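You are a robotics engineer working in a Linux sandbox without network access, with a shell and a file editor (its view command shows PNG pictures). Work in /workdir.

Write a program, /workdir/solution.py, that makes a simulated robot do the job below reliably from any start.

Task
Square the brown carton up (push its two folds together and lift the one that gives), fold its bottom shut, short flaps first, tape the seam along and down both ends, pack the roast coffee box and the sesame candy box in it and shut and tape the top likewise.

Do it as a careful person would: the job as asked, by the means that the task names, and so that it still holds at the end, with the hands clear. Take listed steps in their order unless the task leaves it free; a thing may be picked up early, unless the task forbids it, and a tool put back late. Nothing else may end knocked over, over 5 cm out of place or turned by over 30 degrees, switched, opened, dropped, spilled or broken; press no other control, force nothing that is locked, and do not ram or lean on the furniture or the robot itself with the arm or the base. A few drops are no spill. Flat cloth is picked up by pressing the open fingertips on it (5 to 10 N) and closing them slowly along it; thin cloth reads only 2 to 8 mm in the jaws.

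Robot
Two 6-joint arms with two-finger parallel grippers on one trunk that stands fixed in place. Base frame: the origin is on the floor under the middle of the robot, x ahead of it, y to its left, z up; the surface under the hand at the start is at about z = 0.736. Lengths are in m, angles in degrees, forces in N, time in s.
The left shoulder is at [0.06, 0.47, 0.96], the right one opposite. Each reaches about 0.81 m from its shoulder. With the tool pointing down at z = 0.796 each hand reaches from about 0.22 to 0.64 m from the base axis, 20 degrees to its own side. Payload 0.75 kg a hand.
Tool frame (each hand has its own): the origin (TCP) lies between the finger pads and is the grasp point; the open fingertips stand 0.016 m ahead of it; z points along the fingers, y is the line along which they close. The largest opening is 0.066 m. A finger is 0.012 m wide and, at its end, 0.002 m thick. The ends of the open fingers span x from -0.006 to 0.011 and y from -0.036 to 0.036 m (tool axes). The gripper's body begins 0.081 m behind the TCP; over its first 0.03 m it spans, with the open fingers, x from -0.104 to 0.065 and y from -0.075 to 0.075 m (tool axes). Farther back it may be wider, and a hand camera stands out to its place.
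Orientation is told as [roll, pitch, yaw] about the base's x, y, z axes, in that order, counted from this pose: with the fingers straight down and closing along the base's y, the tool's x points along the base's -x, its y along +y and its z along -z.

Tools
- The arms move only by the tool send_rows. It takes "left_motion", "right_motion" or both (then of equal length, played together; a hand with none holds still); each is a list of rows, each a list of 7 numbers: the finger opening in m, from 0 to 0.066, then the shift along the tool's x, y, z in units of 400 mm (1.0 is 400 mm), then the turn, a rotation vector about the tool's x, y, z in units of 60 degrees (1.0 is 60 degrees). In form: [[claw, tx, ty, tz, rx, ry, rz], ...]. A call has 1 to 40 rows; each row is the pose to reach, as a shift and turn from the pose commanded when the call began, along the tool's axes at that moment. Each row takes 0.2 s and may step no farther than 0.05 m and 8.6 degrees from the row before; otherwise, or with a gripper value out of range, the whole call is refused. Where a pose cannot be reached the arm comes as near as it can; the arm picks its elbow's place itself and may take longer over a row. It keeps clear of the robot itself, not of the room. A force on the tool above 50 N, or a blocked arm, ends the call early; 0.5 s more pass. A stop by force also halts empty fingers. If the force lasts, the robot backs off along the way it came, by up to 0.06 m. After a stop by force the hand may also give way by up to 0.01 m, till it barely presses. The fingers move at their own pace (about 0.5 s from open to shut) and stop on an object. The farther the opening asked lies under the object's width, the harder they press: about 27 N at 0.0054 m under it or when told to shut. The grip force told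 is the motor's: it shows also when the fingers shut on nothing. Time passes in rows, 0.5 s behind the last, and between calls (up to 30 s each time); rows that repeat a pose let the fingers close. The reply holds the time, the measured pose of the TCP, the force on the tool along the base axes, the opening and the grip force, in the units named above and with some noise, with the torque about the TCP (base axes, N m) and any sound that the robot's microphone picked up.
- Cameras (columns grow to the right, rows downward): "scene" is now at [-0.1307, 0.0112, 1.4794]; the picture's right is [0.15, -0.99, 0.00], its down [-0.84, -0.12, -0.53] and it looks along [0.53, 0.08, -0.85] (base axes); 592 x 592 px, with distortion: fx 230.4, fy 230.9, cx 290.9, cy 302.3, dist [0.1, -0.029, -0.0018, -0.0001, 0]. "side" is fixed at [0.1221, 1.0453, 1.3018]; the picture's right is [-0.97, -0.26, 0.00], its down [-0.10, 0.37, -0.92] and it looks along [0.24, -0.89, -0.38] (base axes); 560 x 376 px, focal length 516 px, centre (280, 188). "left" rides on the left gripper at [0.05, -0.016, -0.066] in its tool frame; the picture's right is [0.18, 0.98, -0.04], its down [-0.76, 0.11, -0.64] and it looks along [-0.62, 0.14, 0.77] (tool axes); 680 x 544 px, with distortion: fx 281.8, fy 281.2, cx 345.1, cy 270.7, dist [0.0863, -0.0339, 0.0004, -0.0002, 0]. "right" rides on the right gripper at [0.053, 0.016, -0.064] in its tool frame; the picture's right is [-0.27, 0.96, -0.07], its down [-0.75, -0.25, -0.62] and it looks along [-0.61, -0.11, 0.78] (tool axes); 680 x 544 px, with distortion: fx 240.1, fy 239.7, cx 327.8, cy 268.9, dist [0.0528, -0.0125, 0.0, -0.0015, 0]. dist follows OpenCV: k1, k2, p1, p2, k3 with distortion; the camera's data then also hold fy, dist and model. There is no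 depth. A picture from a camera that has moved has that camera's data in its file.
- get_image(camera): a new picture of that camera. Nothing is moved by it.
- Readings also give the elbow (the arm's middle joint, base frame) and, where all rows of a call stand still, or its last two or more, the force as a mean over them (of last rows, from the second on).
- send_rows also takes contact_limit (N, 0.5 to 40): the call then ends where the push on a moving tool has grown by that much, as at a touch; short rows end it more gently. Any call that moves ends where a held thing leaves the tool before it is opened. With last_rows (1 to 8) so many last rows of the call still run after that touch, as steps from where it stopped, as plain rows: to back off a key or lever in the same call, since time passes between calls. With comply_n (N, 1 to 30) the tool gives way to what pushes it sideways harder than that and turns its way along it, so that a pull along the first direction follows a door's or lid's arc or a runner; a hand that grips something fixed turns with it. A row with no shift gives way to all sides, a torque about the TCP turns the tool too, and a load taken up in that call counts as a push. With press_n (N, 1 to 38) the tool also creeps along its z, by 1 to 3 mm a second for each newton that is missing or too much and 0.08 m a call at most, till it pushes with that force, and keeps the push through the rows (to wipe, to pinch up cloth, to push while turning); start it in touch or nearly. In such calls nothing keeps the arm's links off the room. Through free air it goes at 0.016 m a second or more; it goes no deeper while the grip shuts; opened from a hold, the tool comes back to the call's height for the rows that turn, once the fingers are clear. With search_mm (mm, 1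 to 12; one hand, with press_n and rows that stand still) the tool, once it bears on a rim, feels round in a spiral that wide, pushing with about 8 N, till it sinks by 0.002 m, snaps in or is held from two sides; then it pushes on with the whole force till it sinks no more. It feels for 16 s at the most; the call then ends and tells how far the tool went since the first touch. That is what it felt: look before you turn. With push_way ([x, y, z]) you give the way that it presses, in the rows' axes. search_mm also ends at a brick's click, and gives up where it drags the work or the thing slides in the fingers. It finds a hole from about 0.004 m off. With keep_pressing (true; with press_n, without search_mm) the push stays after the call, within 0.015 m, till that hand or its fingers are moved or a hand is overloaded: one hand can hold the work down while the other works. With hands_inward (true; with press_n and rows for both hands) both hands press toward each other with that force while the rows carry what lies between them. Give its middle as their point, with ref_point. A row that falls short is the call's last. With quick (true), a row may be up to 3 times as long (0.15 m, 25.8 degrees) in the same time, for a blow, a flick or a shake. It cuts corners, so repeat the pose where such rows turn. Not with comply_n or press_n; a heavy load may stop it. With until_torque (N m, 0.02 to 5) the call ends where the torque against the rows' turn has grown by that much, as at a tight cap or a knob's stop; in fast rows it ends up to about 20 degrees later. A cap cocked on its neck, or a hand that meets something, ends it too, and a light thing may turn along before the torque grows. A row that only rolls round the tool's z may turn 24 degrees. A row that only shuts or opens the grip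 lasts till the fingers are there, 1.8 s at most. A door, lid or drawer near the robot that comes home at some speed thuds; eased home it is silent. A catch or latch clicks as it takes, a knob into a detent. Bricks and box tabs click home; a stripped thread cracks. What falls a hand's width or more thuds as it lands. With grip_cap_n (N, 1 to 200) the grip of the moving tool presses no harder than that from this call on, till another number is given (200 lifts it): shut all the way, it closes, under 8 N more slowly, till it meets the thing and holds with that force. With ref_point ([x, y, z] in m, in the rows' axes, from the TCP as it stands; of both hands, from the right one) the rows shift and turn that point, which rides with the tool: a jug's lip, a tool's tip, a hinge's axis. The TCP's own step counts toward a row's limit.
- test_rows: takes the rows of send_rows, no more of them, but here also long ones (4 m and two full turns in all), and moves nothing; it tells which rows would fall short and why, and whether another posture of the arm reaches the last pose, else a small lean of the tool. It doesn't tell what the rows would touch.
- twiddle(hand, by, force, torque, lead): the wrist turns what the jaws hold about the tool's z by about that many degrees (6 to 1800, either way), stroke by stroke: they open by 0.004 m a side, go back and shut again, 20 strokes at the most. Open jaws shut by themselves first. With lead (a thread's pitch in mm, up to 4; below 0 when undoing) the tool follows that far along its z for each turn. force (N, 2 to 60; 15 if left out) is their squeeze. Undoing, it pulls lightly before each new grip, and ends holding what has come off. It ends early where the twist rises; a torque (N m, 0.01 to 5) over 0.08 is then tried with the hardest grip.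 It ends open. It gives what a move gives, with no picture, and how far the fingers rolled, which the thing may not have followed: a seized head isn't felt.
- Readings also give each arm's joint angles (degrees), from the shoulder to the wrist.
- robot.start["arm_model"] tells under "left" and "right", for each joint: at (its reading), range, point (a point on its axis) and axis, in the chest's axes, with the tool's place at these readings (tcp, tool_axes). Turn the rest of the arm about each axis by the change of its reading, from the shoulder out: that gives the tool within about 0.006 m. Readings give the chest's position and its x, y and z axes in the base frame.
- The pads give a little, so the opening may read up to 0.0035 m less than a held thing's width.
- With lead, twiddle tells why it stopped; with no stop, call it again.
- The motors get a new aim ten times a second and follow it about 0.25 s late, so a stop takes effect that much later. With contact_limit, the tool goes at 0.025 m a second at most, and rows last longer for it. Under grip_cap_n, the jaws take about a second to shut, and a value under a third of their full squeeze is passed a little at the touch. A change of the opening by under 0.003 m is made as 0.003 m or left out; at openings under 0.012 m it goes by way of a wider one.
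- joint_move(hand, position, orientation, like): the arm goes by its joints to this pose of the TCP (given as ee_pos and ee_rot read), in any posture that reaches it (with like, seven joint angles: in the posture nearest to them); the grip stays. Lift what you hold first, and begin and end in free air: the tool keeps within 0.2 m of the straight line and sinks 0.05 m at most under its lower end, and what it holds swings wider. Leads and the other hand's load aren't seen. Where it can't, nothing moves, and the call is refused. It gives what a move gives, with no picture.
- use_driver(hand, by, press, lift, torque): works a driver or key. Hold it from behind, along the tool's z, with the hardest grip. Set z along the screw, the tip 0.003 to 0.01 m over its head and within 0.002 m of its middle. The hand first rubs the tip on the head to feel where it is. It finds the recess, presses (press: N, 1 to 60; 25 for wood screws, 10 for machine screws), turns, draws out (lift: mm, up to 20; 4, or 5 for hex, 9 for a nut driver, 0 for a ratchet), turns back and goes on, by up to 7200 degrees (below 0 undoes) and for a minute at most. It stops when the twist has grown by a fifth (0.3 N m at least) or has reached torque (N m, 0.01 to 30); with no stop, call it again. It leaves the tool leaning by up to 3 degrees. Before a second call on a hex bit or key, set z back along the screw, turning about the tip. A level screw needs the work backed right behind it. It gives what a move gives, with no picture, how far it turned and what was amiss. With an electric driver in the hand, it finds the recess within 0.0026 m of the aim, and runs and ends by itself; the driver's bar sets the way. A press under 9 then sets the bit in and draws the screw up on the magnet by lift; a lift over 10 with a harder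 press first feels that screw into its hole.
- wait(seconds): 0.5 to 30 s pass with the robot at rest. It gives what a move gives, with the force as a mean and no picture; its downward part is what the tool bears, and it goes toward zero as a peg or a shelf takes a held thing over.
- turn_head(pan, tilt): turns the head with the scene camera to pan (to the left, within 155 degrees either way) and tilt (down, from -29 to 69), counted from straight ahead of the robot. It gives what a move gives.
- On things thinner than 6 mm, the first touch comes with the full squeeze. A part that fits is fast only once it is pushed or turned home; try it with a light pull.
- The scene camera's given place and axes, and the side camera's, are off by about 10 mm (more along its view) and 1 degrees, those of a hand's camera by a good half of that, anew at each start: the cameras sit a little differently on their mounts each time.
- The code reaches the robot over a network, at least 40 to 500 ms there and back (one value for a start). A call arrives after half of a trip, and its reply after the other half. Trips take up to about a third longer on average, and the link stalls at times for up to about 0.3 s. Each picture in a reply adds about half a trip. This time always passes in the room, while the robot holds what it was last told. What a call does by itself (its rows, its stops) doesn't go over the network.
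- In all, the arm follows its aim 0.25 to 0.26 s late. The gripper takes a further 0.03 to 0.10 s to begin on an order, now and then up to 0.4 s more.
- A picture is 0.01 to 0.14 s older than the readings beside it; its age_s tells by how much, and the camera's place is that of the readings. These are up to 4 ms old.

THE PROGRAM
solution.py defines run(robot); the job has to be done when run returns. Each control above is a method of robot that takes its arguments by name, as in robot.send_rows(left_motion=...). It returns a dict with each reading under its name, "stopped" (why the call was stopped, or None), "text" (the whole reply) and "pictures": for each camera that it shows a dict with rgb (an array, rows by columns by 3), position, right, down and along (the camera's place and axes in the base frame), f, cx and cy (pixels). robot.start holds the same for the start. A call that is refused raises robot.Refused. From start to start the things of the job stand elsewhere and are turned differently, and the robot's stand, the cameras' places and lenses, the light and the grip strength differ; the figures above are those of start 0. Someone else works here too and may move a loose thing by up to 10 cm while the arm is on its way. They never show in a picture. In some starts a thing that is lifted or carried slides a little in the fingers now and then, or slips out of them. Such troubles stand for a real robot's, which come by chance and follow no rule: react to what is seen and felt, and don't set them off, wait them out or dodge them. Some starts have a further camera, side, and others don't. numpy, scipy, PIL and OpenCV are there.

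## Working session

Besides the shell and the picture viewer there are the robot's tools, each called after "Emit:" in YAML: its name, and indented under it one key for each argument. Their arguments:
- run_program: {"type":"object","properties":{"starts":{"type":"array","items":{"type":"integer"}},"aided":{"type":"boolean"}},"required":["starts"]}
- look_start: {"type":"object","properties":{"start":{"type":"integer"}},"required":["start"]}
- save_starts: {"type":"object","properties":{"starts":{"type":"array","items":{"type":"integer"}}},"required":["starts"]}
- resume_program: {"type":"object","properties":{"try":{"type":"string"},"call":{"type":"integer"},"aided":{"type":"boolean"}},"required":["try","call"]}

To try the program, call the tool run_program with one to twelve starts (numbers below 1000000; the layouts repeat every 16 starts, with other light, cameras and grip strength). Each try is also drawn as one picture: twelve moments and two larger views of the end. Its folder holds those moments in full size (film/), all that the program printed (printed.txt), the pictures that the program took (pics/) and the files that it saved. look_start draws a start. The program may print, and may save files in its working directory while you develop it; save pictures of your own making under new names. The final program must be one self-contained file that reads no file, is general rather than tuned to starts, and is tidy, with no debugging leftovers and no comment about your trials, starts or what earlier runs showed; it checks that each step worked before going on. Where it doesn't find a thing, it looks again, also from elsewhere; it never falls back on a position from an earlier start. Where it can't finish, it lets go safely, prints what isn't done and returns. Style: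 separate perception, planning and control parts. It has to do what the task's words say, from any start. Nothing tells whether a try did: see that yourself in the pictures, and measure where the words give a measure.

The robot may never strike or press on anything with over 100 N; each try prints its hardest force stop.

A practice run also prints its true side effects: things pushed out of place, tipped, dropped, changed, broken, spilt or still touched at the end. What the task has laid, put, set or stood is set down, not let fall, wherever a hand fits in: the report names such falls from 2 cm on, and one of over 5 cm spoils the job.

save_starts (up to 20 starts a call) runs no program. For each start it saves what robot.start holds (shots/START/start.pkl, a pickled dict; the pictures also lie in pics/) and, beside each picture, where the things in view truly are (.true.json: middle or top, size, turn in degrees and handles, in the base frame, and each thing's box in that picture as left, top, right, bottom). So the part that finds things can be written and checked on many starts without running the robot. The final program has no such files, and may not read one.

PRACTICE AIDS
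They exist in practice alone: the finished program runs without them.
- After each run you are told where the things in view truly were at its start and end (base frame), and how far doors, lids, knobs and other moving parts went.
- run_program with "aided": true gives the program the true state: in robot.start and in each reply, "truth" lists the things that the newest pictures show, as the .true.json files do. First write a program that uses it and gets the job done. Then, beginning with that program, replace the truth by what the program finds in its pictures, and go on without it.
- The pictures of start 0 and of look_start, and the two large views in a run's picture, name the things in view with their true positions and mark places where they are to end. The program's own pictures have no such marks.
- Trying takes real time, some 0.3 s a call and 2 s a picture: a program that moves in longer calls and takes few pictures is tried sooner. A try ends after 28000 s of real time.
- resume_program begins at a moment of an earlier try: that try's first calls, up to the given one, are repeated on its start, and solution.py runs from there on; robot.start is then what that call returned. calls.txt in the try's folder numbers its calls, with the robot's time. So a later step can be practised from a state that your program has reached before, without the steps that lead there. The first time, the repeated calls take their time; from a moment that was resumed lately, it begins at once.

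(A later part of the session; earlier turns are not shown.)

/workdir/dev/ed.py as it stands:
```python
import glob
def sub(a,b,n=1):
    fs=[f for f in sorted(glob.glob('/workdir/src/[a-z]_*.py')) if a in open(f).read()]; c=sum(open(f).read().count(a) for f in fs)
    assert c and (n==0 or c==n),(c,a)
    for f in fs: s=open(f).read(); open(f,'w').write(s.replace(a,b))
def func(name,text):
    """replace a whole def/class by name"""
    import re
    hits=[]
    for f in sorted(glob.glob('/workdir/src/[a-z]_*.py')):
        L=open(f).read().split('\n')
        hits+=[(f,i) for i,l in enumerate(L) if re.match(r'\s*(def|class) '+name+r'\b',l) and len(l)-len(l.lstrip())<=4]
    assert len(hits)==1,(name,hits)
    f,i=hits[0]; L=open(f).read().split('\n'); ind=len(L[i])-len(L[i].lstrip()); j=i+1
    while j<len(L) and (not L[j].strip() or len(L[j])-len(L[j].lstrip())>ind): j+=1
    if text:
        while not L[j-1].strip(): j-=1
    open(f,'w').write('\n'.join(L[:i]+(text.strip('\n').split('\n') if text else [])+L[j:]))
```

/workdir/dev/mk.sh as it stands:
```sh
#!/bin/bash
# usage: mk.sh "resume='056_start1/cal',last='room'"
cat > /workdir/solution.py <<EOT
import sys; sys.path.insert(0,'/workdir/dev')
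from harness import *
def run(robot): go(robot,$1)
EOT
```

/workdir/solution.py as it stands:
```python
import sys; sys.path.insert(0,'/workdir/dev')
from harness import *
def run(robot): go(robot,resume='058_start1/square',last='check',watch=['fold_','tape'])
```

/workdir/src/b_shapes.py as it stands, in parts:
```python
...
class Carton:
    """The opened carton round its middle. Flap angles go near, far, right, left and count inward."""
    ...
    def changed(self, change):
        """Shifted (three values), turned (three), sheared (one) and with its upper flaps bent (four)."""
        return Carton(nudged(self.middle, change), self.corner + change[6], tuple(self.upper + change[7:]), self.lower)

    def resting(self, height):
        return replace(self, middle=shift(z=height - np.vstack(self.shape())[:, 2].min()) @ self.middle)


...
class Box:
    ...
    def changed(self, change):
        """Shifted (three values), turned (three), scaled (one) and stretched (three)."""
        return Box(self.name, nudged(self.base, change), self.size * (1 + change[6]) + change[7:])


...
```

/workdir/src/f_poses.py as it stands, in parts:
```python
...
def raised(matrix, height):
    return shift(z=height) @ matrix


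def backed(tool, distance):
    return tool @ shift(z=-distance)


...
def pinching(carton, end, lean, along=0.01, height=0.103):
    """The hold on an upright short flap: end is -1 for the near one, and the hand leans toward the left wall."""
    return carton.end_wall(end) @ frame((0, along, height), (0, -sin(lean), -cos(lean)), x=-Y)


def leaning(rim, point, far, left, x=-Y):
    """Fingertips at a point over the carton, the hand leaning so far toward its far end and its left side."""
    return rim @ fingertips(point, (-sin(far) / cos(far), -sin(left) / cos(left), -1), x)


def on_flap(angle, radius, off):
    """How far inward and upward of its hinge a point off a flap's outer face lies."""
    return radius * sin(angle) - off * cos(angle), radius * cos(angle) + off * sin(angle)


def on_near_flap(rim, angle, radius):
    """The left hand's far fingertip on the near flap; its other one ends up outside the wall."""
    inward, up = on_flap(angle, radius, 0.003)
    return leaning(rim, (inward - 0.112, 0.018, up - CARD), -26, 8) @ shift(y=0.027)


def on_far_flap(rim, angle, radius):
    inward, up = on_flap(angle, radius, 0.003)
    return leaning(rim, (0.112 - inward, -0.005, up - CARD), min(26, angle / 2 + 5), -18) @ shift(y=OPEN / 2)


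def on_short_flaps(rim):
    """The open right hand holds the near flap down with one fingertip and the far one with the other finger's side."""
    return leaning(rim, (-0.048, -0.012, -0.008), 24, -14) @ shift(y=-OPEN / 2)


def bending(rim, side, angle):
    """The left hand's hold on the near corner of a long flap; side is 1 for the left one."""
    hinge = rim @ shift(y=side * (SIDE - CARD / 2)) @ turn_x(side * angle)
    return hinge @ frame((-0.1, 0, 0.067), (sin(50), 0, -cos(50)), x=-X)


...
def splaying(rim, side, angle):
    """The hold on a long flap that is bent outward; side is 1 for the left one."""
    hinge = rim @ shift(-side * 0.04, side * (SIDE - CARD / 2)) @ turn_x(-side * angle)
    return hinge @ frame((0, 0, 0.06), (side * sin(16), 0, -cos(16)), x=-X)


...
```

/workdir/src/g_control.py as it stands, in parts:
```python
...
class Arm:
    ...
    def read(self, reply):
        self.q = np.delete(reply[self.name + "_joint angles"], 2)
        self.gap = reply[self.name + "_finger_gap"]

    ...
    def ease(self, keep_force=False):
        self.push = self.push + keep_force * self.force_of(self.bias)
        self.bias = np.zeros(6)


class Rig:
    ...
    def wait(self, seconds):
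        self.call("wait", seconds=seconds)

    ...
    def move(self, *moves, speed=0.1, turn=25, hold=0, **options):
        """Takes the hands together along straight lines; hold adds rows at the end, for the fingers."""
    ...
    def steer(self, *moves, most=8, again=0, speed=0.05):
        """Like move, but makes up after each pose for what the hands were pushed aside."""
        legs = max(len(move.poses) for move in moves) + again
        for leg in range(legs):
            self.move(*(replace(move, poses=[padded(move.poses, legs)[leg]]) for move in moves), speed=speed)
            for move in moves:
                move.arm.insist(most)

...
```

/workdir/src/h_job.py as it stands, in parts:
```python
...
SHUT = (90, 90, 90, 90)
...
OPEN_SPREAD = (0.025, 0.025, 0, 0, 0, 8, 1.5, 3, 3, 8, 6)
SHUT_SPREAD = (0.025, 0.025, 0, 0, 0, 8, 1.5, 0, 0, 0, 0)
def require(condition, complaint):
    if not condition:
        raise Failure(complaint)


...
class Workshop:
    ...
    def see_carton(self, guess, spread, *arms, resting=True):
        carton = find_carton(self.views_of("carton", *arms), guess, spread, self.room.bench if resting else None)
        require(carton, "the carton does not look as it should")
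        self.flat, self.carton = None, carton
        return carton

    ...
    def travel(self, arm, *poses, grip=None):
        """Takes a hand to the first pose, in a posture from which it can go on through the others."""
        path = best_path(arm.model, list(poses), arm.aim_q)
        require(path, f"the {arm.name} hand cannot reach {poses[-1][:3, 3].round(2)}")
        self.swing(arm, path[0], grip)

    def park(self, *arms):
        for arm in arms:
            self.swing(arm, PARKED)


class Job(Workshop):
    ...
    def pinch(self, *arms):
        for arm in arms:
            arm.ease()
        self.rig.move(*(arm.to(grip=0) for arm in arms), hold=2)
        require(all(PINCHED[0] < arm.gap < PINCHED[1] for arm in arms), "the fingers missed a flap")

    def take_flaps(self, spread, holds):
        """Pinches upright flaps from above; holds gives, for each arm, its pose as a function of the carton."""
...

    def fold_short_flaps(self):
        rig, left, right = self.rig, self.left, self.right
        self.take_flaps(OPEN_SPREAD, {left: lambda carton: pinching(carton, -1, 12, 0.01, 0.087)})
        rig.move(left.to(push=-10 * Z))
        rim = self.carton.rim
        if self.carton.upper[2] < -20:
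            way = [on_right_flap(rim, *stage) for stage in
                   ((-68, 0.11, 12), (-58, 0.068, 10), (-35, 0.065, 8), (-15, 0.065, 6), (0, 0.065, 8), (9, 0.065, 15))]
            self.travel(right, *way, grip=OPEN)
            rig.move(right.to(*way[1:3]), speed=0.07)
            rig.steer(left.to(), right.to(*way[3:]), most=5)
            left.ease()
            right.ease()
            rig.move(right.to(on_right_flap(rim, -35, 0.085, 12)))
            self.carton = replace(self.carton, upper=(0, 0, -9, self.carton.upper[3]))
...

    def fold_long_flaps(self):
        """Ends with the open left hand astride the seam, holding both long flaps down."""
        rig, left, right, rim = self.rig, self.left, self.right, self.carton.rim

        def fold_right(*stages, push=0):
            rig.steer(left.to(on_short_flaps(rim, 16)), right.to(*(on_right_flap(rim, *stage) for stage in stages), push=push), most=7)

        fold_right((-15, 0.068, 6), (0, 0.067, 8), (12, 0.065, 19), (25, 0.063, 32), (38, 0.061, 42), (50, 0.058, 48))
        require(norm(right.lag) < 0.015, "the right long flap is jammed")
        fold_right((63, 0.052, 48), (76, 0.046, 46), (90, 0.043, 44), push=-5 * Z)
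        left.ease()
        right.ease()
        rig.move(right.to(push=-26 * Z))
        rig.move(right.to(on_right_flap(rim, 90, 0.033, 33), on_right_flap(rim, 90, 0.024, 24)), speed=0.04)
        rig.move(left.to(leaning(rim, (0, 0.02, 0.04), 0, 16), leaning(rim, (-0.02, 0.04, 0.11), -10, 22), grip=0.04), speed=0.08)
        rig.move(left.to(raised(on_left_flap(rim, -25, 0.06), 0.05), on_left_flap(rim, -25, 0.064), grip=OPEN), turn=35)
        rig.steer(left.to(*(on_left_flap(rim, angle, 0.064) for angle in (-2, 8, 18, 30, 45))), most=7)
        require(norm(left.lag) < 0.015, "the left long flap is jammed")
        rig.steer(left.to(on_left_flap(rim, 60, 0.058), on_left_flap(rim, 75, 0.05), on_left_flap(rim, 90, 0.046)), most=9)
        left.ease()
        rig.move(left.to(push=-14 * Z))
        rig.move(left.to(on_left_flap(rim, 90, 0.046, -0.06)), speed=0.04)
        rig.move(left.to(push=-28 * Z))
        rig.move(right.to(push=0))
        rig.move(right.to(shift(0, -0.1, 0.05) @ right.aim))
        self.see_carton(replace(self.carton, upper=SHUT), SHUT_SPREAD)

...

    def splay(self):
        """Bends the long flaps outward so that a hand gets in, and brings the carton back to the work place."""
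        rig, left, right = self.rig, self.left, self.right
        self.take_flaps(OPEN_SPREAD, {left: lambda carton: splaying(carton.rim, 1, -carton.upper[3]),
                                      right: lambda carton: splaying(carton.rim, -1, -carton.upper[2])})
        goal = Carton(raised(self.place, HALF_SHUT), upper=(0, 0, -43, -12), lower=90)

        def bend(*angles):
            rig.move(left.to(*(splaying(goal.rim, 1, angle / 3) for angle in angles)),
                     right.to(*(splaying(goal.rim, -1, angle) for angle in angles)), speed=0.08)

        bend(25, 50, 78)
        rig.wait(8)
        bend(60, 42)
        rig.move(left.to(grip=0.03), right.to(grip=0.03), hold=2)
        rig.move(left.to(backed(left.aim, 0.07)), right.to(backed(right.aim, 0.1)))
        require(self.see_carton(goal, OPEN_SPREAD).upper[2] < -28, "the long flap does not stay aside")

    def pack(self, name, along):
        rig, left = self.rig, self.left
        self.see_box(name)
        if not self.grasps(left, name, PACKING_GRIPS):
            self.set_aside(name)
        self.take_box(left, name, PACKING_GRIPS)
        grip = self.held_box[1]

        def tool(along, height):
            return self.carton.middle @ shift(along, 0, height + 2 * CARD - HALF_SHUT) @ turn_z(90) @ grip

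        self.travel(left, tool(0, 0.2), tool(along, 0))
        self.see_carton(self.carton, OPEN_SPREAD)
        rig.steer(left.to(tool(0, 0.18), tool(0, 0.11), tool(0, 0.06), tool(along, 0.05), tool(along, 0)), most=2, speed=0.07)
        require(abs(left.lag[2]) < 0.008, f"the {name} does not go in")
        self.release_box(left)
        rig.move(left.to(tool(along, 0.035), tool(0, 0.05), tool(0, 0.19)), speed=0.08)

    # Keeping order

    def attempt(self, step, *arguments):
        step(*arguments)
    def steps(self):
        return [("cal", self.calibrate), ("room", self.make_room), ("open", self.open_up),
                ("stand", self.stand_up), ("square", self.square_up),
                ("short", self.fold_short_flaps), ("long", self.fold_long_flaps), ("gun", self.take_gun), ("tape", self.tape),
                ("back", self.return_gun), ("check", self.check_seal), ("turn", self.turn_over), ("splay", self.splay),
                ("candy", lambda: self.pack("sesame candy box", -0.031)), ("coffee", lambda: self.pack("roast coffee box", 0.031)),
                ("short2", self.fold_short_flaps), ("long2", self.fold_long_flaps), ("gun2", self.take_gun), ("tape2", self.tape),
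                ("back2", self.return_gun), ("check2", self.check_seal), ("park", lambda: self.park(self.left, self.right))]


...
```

```bash
cd /workdir/dev; python3 - <<'EOF'
from ed import *
sub("(-0.048, -0.012, -0.008), 24, -14)","(-0.048, -0.016, -0.008), 24, -14)")
func('on_right_flap','')
func('on_left_flap','''
def on_left_flap(rim, angle, radius):
    inward, up = on_flap(angle, radius, 0.003)
    return leaning(rim, (-0.085, 0.077 - inward - OPEN / 2, up), -35, 0, x=-X)


def astride_seam(rim, height, across=0.0):
    return leaning(rim, (-0.06, across, height + 0.005), -35, 0, x=-X)
''')
func('fold_short_flaps','''
    def splay(self):
        """Bends the long flaps outward so that a hand gets in, and brings the carton to the work place."""
        rig, left, right = self.rig, self.left, self.right
        self.take_flaps(OPEN_SPREAD, {left: lambda carton: splaying(carton.rim, 1, -carton.upper[3]),
                                      right: lambda carton: splaying(carton.rim, -1, -carton.upper[2])})
        goal = Carton(self.place, upper=(0, 0, -47, -12), lower=self.carton.lower).resting(self.room.bench)

        def bend(*angles):
            rig.move(left.to(*(splaying(goal.rim, 1, angle / 3) for angle in angles)),
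                     right.to(*(splaying(goal.rim, -1, angle) for angle in angles)), speed=0.08)

        bend(25, 50, 70, 84)
        rig.wait(10)
        bend(65, 47)
        rig.move(left.to(grip=0.03), right.to(grip=0.03), hold=2)
        rig.move(left.to(backed(left.aim, 0.07)), right.to(backed(right.aim, 0.1)))
        require(self.see_carton(goal, OPEN_SPREAD).upper[2] < -33, "the long flap does not stay aside")

    def fold_short_flaps(self):
        """Ends with the open right hand holding both of them down."""
        rig, left, right = self.rig, self.left, self.right
        self.take_flaps(OPEN_SPREAD, {right: lambda carton: pinching(carton, 1, -25, 0)})
        rig.move(right.to(push=-10 * Z))
        rim = self.carton.rim
        self.travel(left, raised(on_near_flap(rim, -25, 0.06), 0.05), on_near_flap(rim, 99, 0.044), grip=0.052)
        rig.move(left.to(on_near_flap(rim, -12, 0.055)))
        rig.steer(left.to(*(on_near_flap(rim, angle, 0.055 - angle / 9000) for angle in (10, 30, 50, 70, 86, 99))), again=1)
        left.ease(keep_force=True)
        rig.move(right.to(push=0))
        rig.move(right.to(grip=0.02), hold=1)
        rig.move(right.to(on_far_flap(rim, -10, 0.055), grip=OPEN), speed=0.05)
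        rig.steer(right.to(*(on_far_flap(rim, angle, 0.055 - angle / 12000) for angle in (10, 30, 50, 70, 90, 100))), left.to())
        rig.steer(right.to(on_far_flap(rim, 98, 0.075), on_short_flaps(rim)), left.to(), speed=0.04, again=1)
        left.ease()
        rig.move(left.to(raised(left.aim, 0.05), leaning(rim, (-0.13, 0.05, 0.13), -26, 10), push=0), speed=0.08)
        rig.steer(right.to(), most=16, again=2)
        self.carton = replace(self.carton, upper=(96, 96, *self.carton.upper[2:]))
''')
s=open('/workdir/src/h_job.py').read(); i=s.rindex('    def splay(self):'); j=s.index('    def pack(self'); open('/workdir/src/h_job.py','w').write(s[:i]+s[j:])
func('fold_long_flaps','''
    def crease(self, side, angle, seconds):
        """Bends a long flap inward between the left hand's fingers, which puts no sideways load on the carton."""
        rig, left, index = self.rig, self.left, 2 + (side > 0)
        rim, start = self.carton.rim, self.carton.upper[index]
        self.travel(left, backed(bending(rim, side, start), 0.06), *(bending(rim, side, a) for a in np.linspace(start, angle, 4)), grip=0.045)
        carton = self.see_carton(self.carton, OPEN_SPREAD, left)
        rim, start = carton.rim, carton.upper[index]
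        rig.steer(left.to(backed(bending(rim, side, start), 0.04), bending(rim, side, start)), most=2, speed=0.08)
        self.pinch(left)
        rig.move(left.to(*(bending(rim, side, a) for a in np.linspace(start, angle, 8))))
        rig.wait(seconds)
        rig.move(left.to(*(bending(rim, side, share * angle) for share in (0.8, 0.6))))
        rig.move(left.to(grip=0.02), hold=2)
        rig.move(left.to(backed(left.aim, 0.05)))
        self.carton = carton.changed((0.55 * angle - start) * np.eye(11)[7 + index])

    def fold_long_flaps(self):
        rig, left, right = self.rig, self.left, self.right
        self.crease(1, 58, 3)
        rim = self.see_carton(self.carton, OPEN_SPREAD).rim
        self.travel(left, raised(on_left_flap(rim, 20, 0.06), 0.04), on_left_flap(rim, 90, 0.05), grip=OPEN)
        rig.steer(left.to(*(on_left_flap(rim, angle, 0.066 - angle / 6000) for angle in (25, 45, 60, 75, 90))), again=1)
        rig.wait(4)
        left.ease()
        right.ease()
        rig.move(right.to(raised(right.aim, 0.04), backed(raised(right.aim, 0.04), 0.1), grip=0.04), speed=0.08)
        self.park(right)
        rig.move(left.to(on_left_flap(rim, 60, 0.055), raised(on_left_flap(rim, 40, 0.06), 0.05)), speed=0.06)
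        self.see_carton(replace(self.carton, upper=(90, 90, self.carton.upper[2], 50)), OPEN_SPREAD)
        self.crease(-1, 78, 8)

    def hold_shut(self):
        """Presses both long flaps down with the open left hand astride the seam."""
        rig, left = self.rig, self.left
        self.travel(left, astride_seam(self.carton.rim, 0.09), astride_seam(self.carton.rim, 0), grip=OPEN)
        carton = self.see_carton(self.carton, OPEN_SPREAD, left)
        across = FLAP / 2 * (sin(carton.upper[2]) - sin(carton.upper[3]))
        rig.steer(left.to(*(astride_seam(carton.rim, height, across * height / 0.06) for height in (0.07, 0.05, 0.035, 0.02, 0))), most=5)
        left.ease()
        rig.move(left.to(push=-28 * Z))
        self.see_carton(replace(carton, upper=SHUT), SHUT_SPREAD)
''')
sub('("short", self.fold_short_flaps), ("long", self.fold_long_flaps),','("splay0", self.splay), ("short", self.fold_short_flaps), ("long", self.fold_long_flaps), ("shut", self.hold_shut),')
sub('("long2", self.fold_long_flaps),','("long2", self.fold_long_flaps), ("shut2", self.hold_shut),')
EOF
python3 dry2.py 1; ./mk.sh "resume='058_start1/square',last='shut',watch=['fold_','crease','hold_shut','splay']"
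```

```text
1 [0.375 0.   ] ok 351c 2301r 8s short2:arms@369=-15
{'room': 112, 'open': 160, 'stand': 91, 'square': 59, 'splay0': 70, 'short': 101, 'long': 200, 'shut': 36, 'gun': 48, 'tape': 220, 'back': 64, 'check': 0, 'turn': 130, 'splay': 94, 'candy': 81, 'coffee': 89, 'short2': 116, 'long2': 198, 'shut2': 35, 'gun2': 48, 'tape2': 215, 'back2': 58, 'check2': 0, 'park': 62}
```

Emit:
resume_program:
  try: "058_start1"
  call: 207
  aided: true

```text
start 1: the program ran to its end; ended at 401 s after 132 calls; force stops 0; side effects: none; picture: runs/060_start1/film.png
truly, at the start (base frame, m): brown carton middle [0.355, -0.009, 0.745], turned -109.0 degrees; roast coffee box middle [0.574, 0.076, 0.774], turned 138.0 degrees; brown carton inside top [0.313, 0.005, 0.821], turned -109.0 degrees; sesame candy box middle [0.395, 0.201, 0.764], turned 95.0 degrees; brown carton back wall middle [0.307, -0.152, 0.754], turned to 178.0 degrees (shut 90.0, open 0.0); brown carton back top flap middle [0.392, -0.18, 0.754], turned to 0.0 degrees (shut 90.0, open 0.0); brown carton back bottom flap middle [0.223, -0.123, 0.754], turned to 0.0 degrees (shut 90.0, open 0.0); brown carton front top flap middle [0.439, -0.038, 0.745], turned to 0.0 degrees (shut 90.0, open 0.0); brown carton left wall middle [0.366, 0.024, 0.751], turned to 2.0 degrees (shut 90.0, open 0.0); brown carton front bottom flap middle [0.271, 0.019, 0.745], turned to 0.0 degrees (shut 90.0, open 0.0); brown carton left top flap middle [0.447, -0.003, 0.751], turned to 0.0 degrees (shut 90.0, open 0.0); brown carton left bottom flap middle [0.286, 0.051, 0.751], turned to 0.0 degrees (shut 90.0, open 0.0); red tape gun middle [0.488, -0.407, 0.772], turned 14.0 degrees
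truly, at the end (base frame, m): brown carton middle [0.346, -0.08, 0.869], turned -23.0 degrees; roast coffee box middle [0.35, 0.374, 0.774], turned 162.0 degrees; brown carton inside top [0.376, -0.01, 0.914], turned -23.0 degrees; sesame candy box middle [0.529, 0.463, 0.764], turned 180.0 degrees; brown carton left bottom flap middle [0.31, 0.016, 0.919], turned to 85.1 degrees (shut 90.0, open 0.0); brown carton back bottom flap middle [0.4, 0.031, 0.944], turned to 51.3 degrees (shut 90.0, open 0.0); brown carton left wall middle [0.276, 0.033, 0.869], turned to 87.5 degrees (shut 90.0, open 0.0); brown carton front bottom flap middle [0.335, -0.106, 0.946], turned to -47.2 degrees (shut 90.0, open 0.0); brown carton back wall middle [0.412, 0.058, 0.869], turned to 92.5 degrees (shut 90.0, open 0.0); brown carton right bottom flap middle [0.447, -0.038, 0.917], turned to 88.7 degrees (shut 90.0, open 0.0); brown carton left top flap middle [0.276, 0.033, 0.784], turned to -0.0 degrees (shut 90.0, open 0.0); brown carton right wall middle [0.482, -0.055, 0.869], turned to 87.5 degrees (shut 90.0, open 0.0); brown carton back top flap middle [0.412, 0.059, 0.781], turned to -1.3 degrees (shut 90.0, open 0.0); brown carton front top flap middle [0.346, -0.079, 0.781], turned to 1.6 degrees (shut 90.0, open 0.0); brown carton right top flap middle [0.481, -0.055, 0.784], turned to 0.0 degrees (shut 90.0, open 0.0); red tape gun middle [0.488, -0.407, 0.772], turned 14.0 degrees
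truly, parts that move: brown carton back wall turns from 90 (shut) to 0 (open) degrees: 178 at the start, 90.3 to 178 on the way, 92.5 at the end; brown carton back top flap turns from 90 (shut) to 0 (open) degrees: 0 at the start, -2.6 to 0.9 on the way, -1.3 at the end; brown carton back bottom flap turns from 90 (shut) to 0 (open) degrees: 0 at the start, -23.6 to 90.5 on the way, 51.3 at the end; brown carton front top flap turns from 90 (shut) to 0 (open) degrees: 0 at the start, -0.7 to 3.1 on the way, 1.6 at the end; brown carton left wall turns from 90 (shut) to 0 (open) degrees: 2 at the start, 2 to 89.7 on the way, 87.5 at the end; brown carton front bottom flap turns from 90 (shut) to 0 (open) degrees: 0 at the start, -82.7 to 0.2 on the way, -47.2 at the end; brown carton left top flap turns from 90 (shut) to 0 (open) degrees: 0 at the start, 0 to 0 on the way, -0 at the end; brown carton left bottom flap turns from 90 (shut) to 0 (open) degrees: 0 at the start, -0.4 to 112.1 on the way, 85.1 at the end
resumed dq [np.float64(0.0), np.float64(0.0)]
done splay0: call 231 t=308
done short: call 294 t=355
FAIL long Failure('the left hand cannot reach [0.28 0.02 0.93]') 339 [415, 390, 97, 19]
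```

```bash
cd /workdir; wc -l src/*; ls dev runs | head -150
```

```text
  226 src/a_geometry.py
  145 src/b_shapes.py
  368 src/c_vision.py
   51 src/d_calibration.py
  154 src/e_planning.py
  182 src/f_poses.py
  233 src/g_control.py
  586 src/h_job.py
 1945 total
dev:
__pycache__
a_geometry.py
ba.py
cal1.pkl
cal13.pkl
calstudy.py
cam.py
coll.py
ctl.py
dry.py
dry2.py
ed.py
fine.py
fitmodel.py
fitmodel2.py
fitsag.py
handview.py
harness.py
kin.py
lg.sh
lib.py
mk.sh
mkcal.py
mont.py
roller.py
steps.py
stiff.py
t_cal.py
t_cal2.py
t_grasp.py
t_gun.py
t_lay.py
t_occ.py
t_spot.py

runs:
002_start0
003_start0
004_start1
004_start13
005_start1
006_start1
007_start1
008_start1
009_start1
010_start1
011_start1
012_start1
013_start1
014_start1
015_start1
016_start1
017_start1
018_start1
019_start1
020_start1
021_start1
022_start1
023_start1
024_start1
025_start1
026_start1
027_start1
028_start1
029_start1
030_start1
031_start1
032_start1
033_start1
034_start1
035_start1
036_start1
037_start1
038_start1
039_start1
040_start1
041_start1
042_start1
043_start1
044_start1
045_start1
046_start1
047_start1
048_start1
049_start1
050_start1
051_start1
052_start1
053_start1
054_start1
055_start1
057_start1
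058_start1
059_start1
060_start1
```

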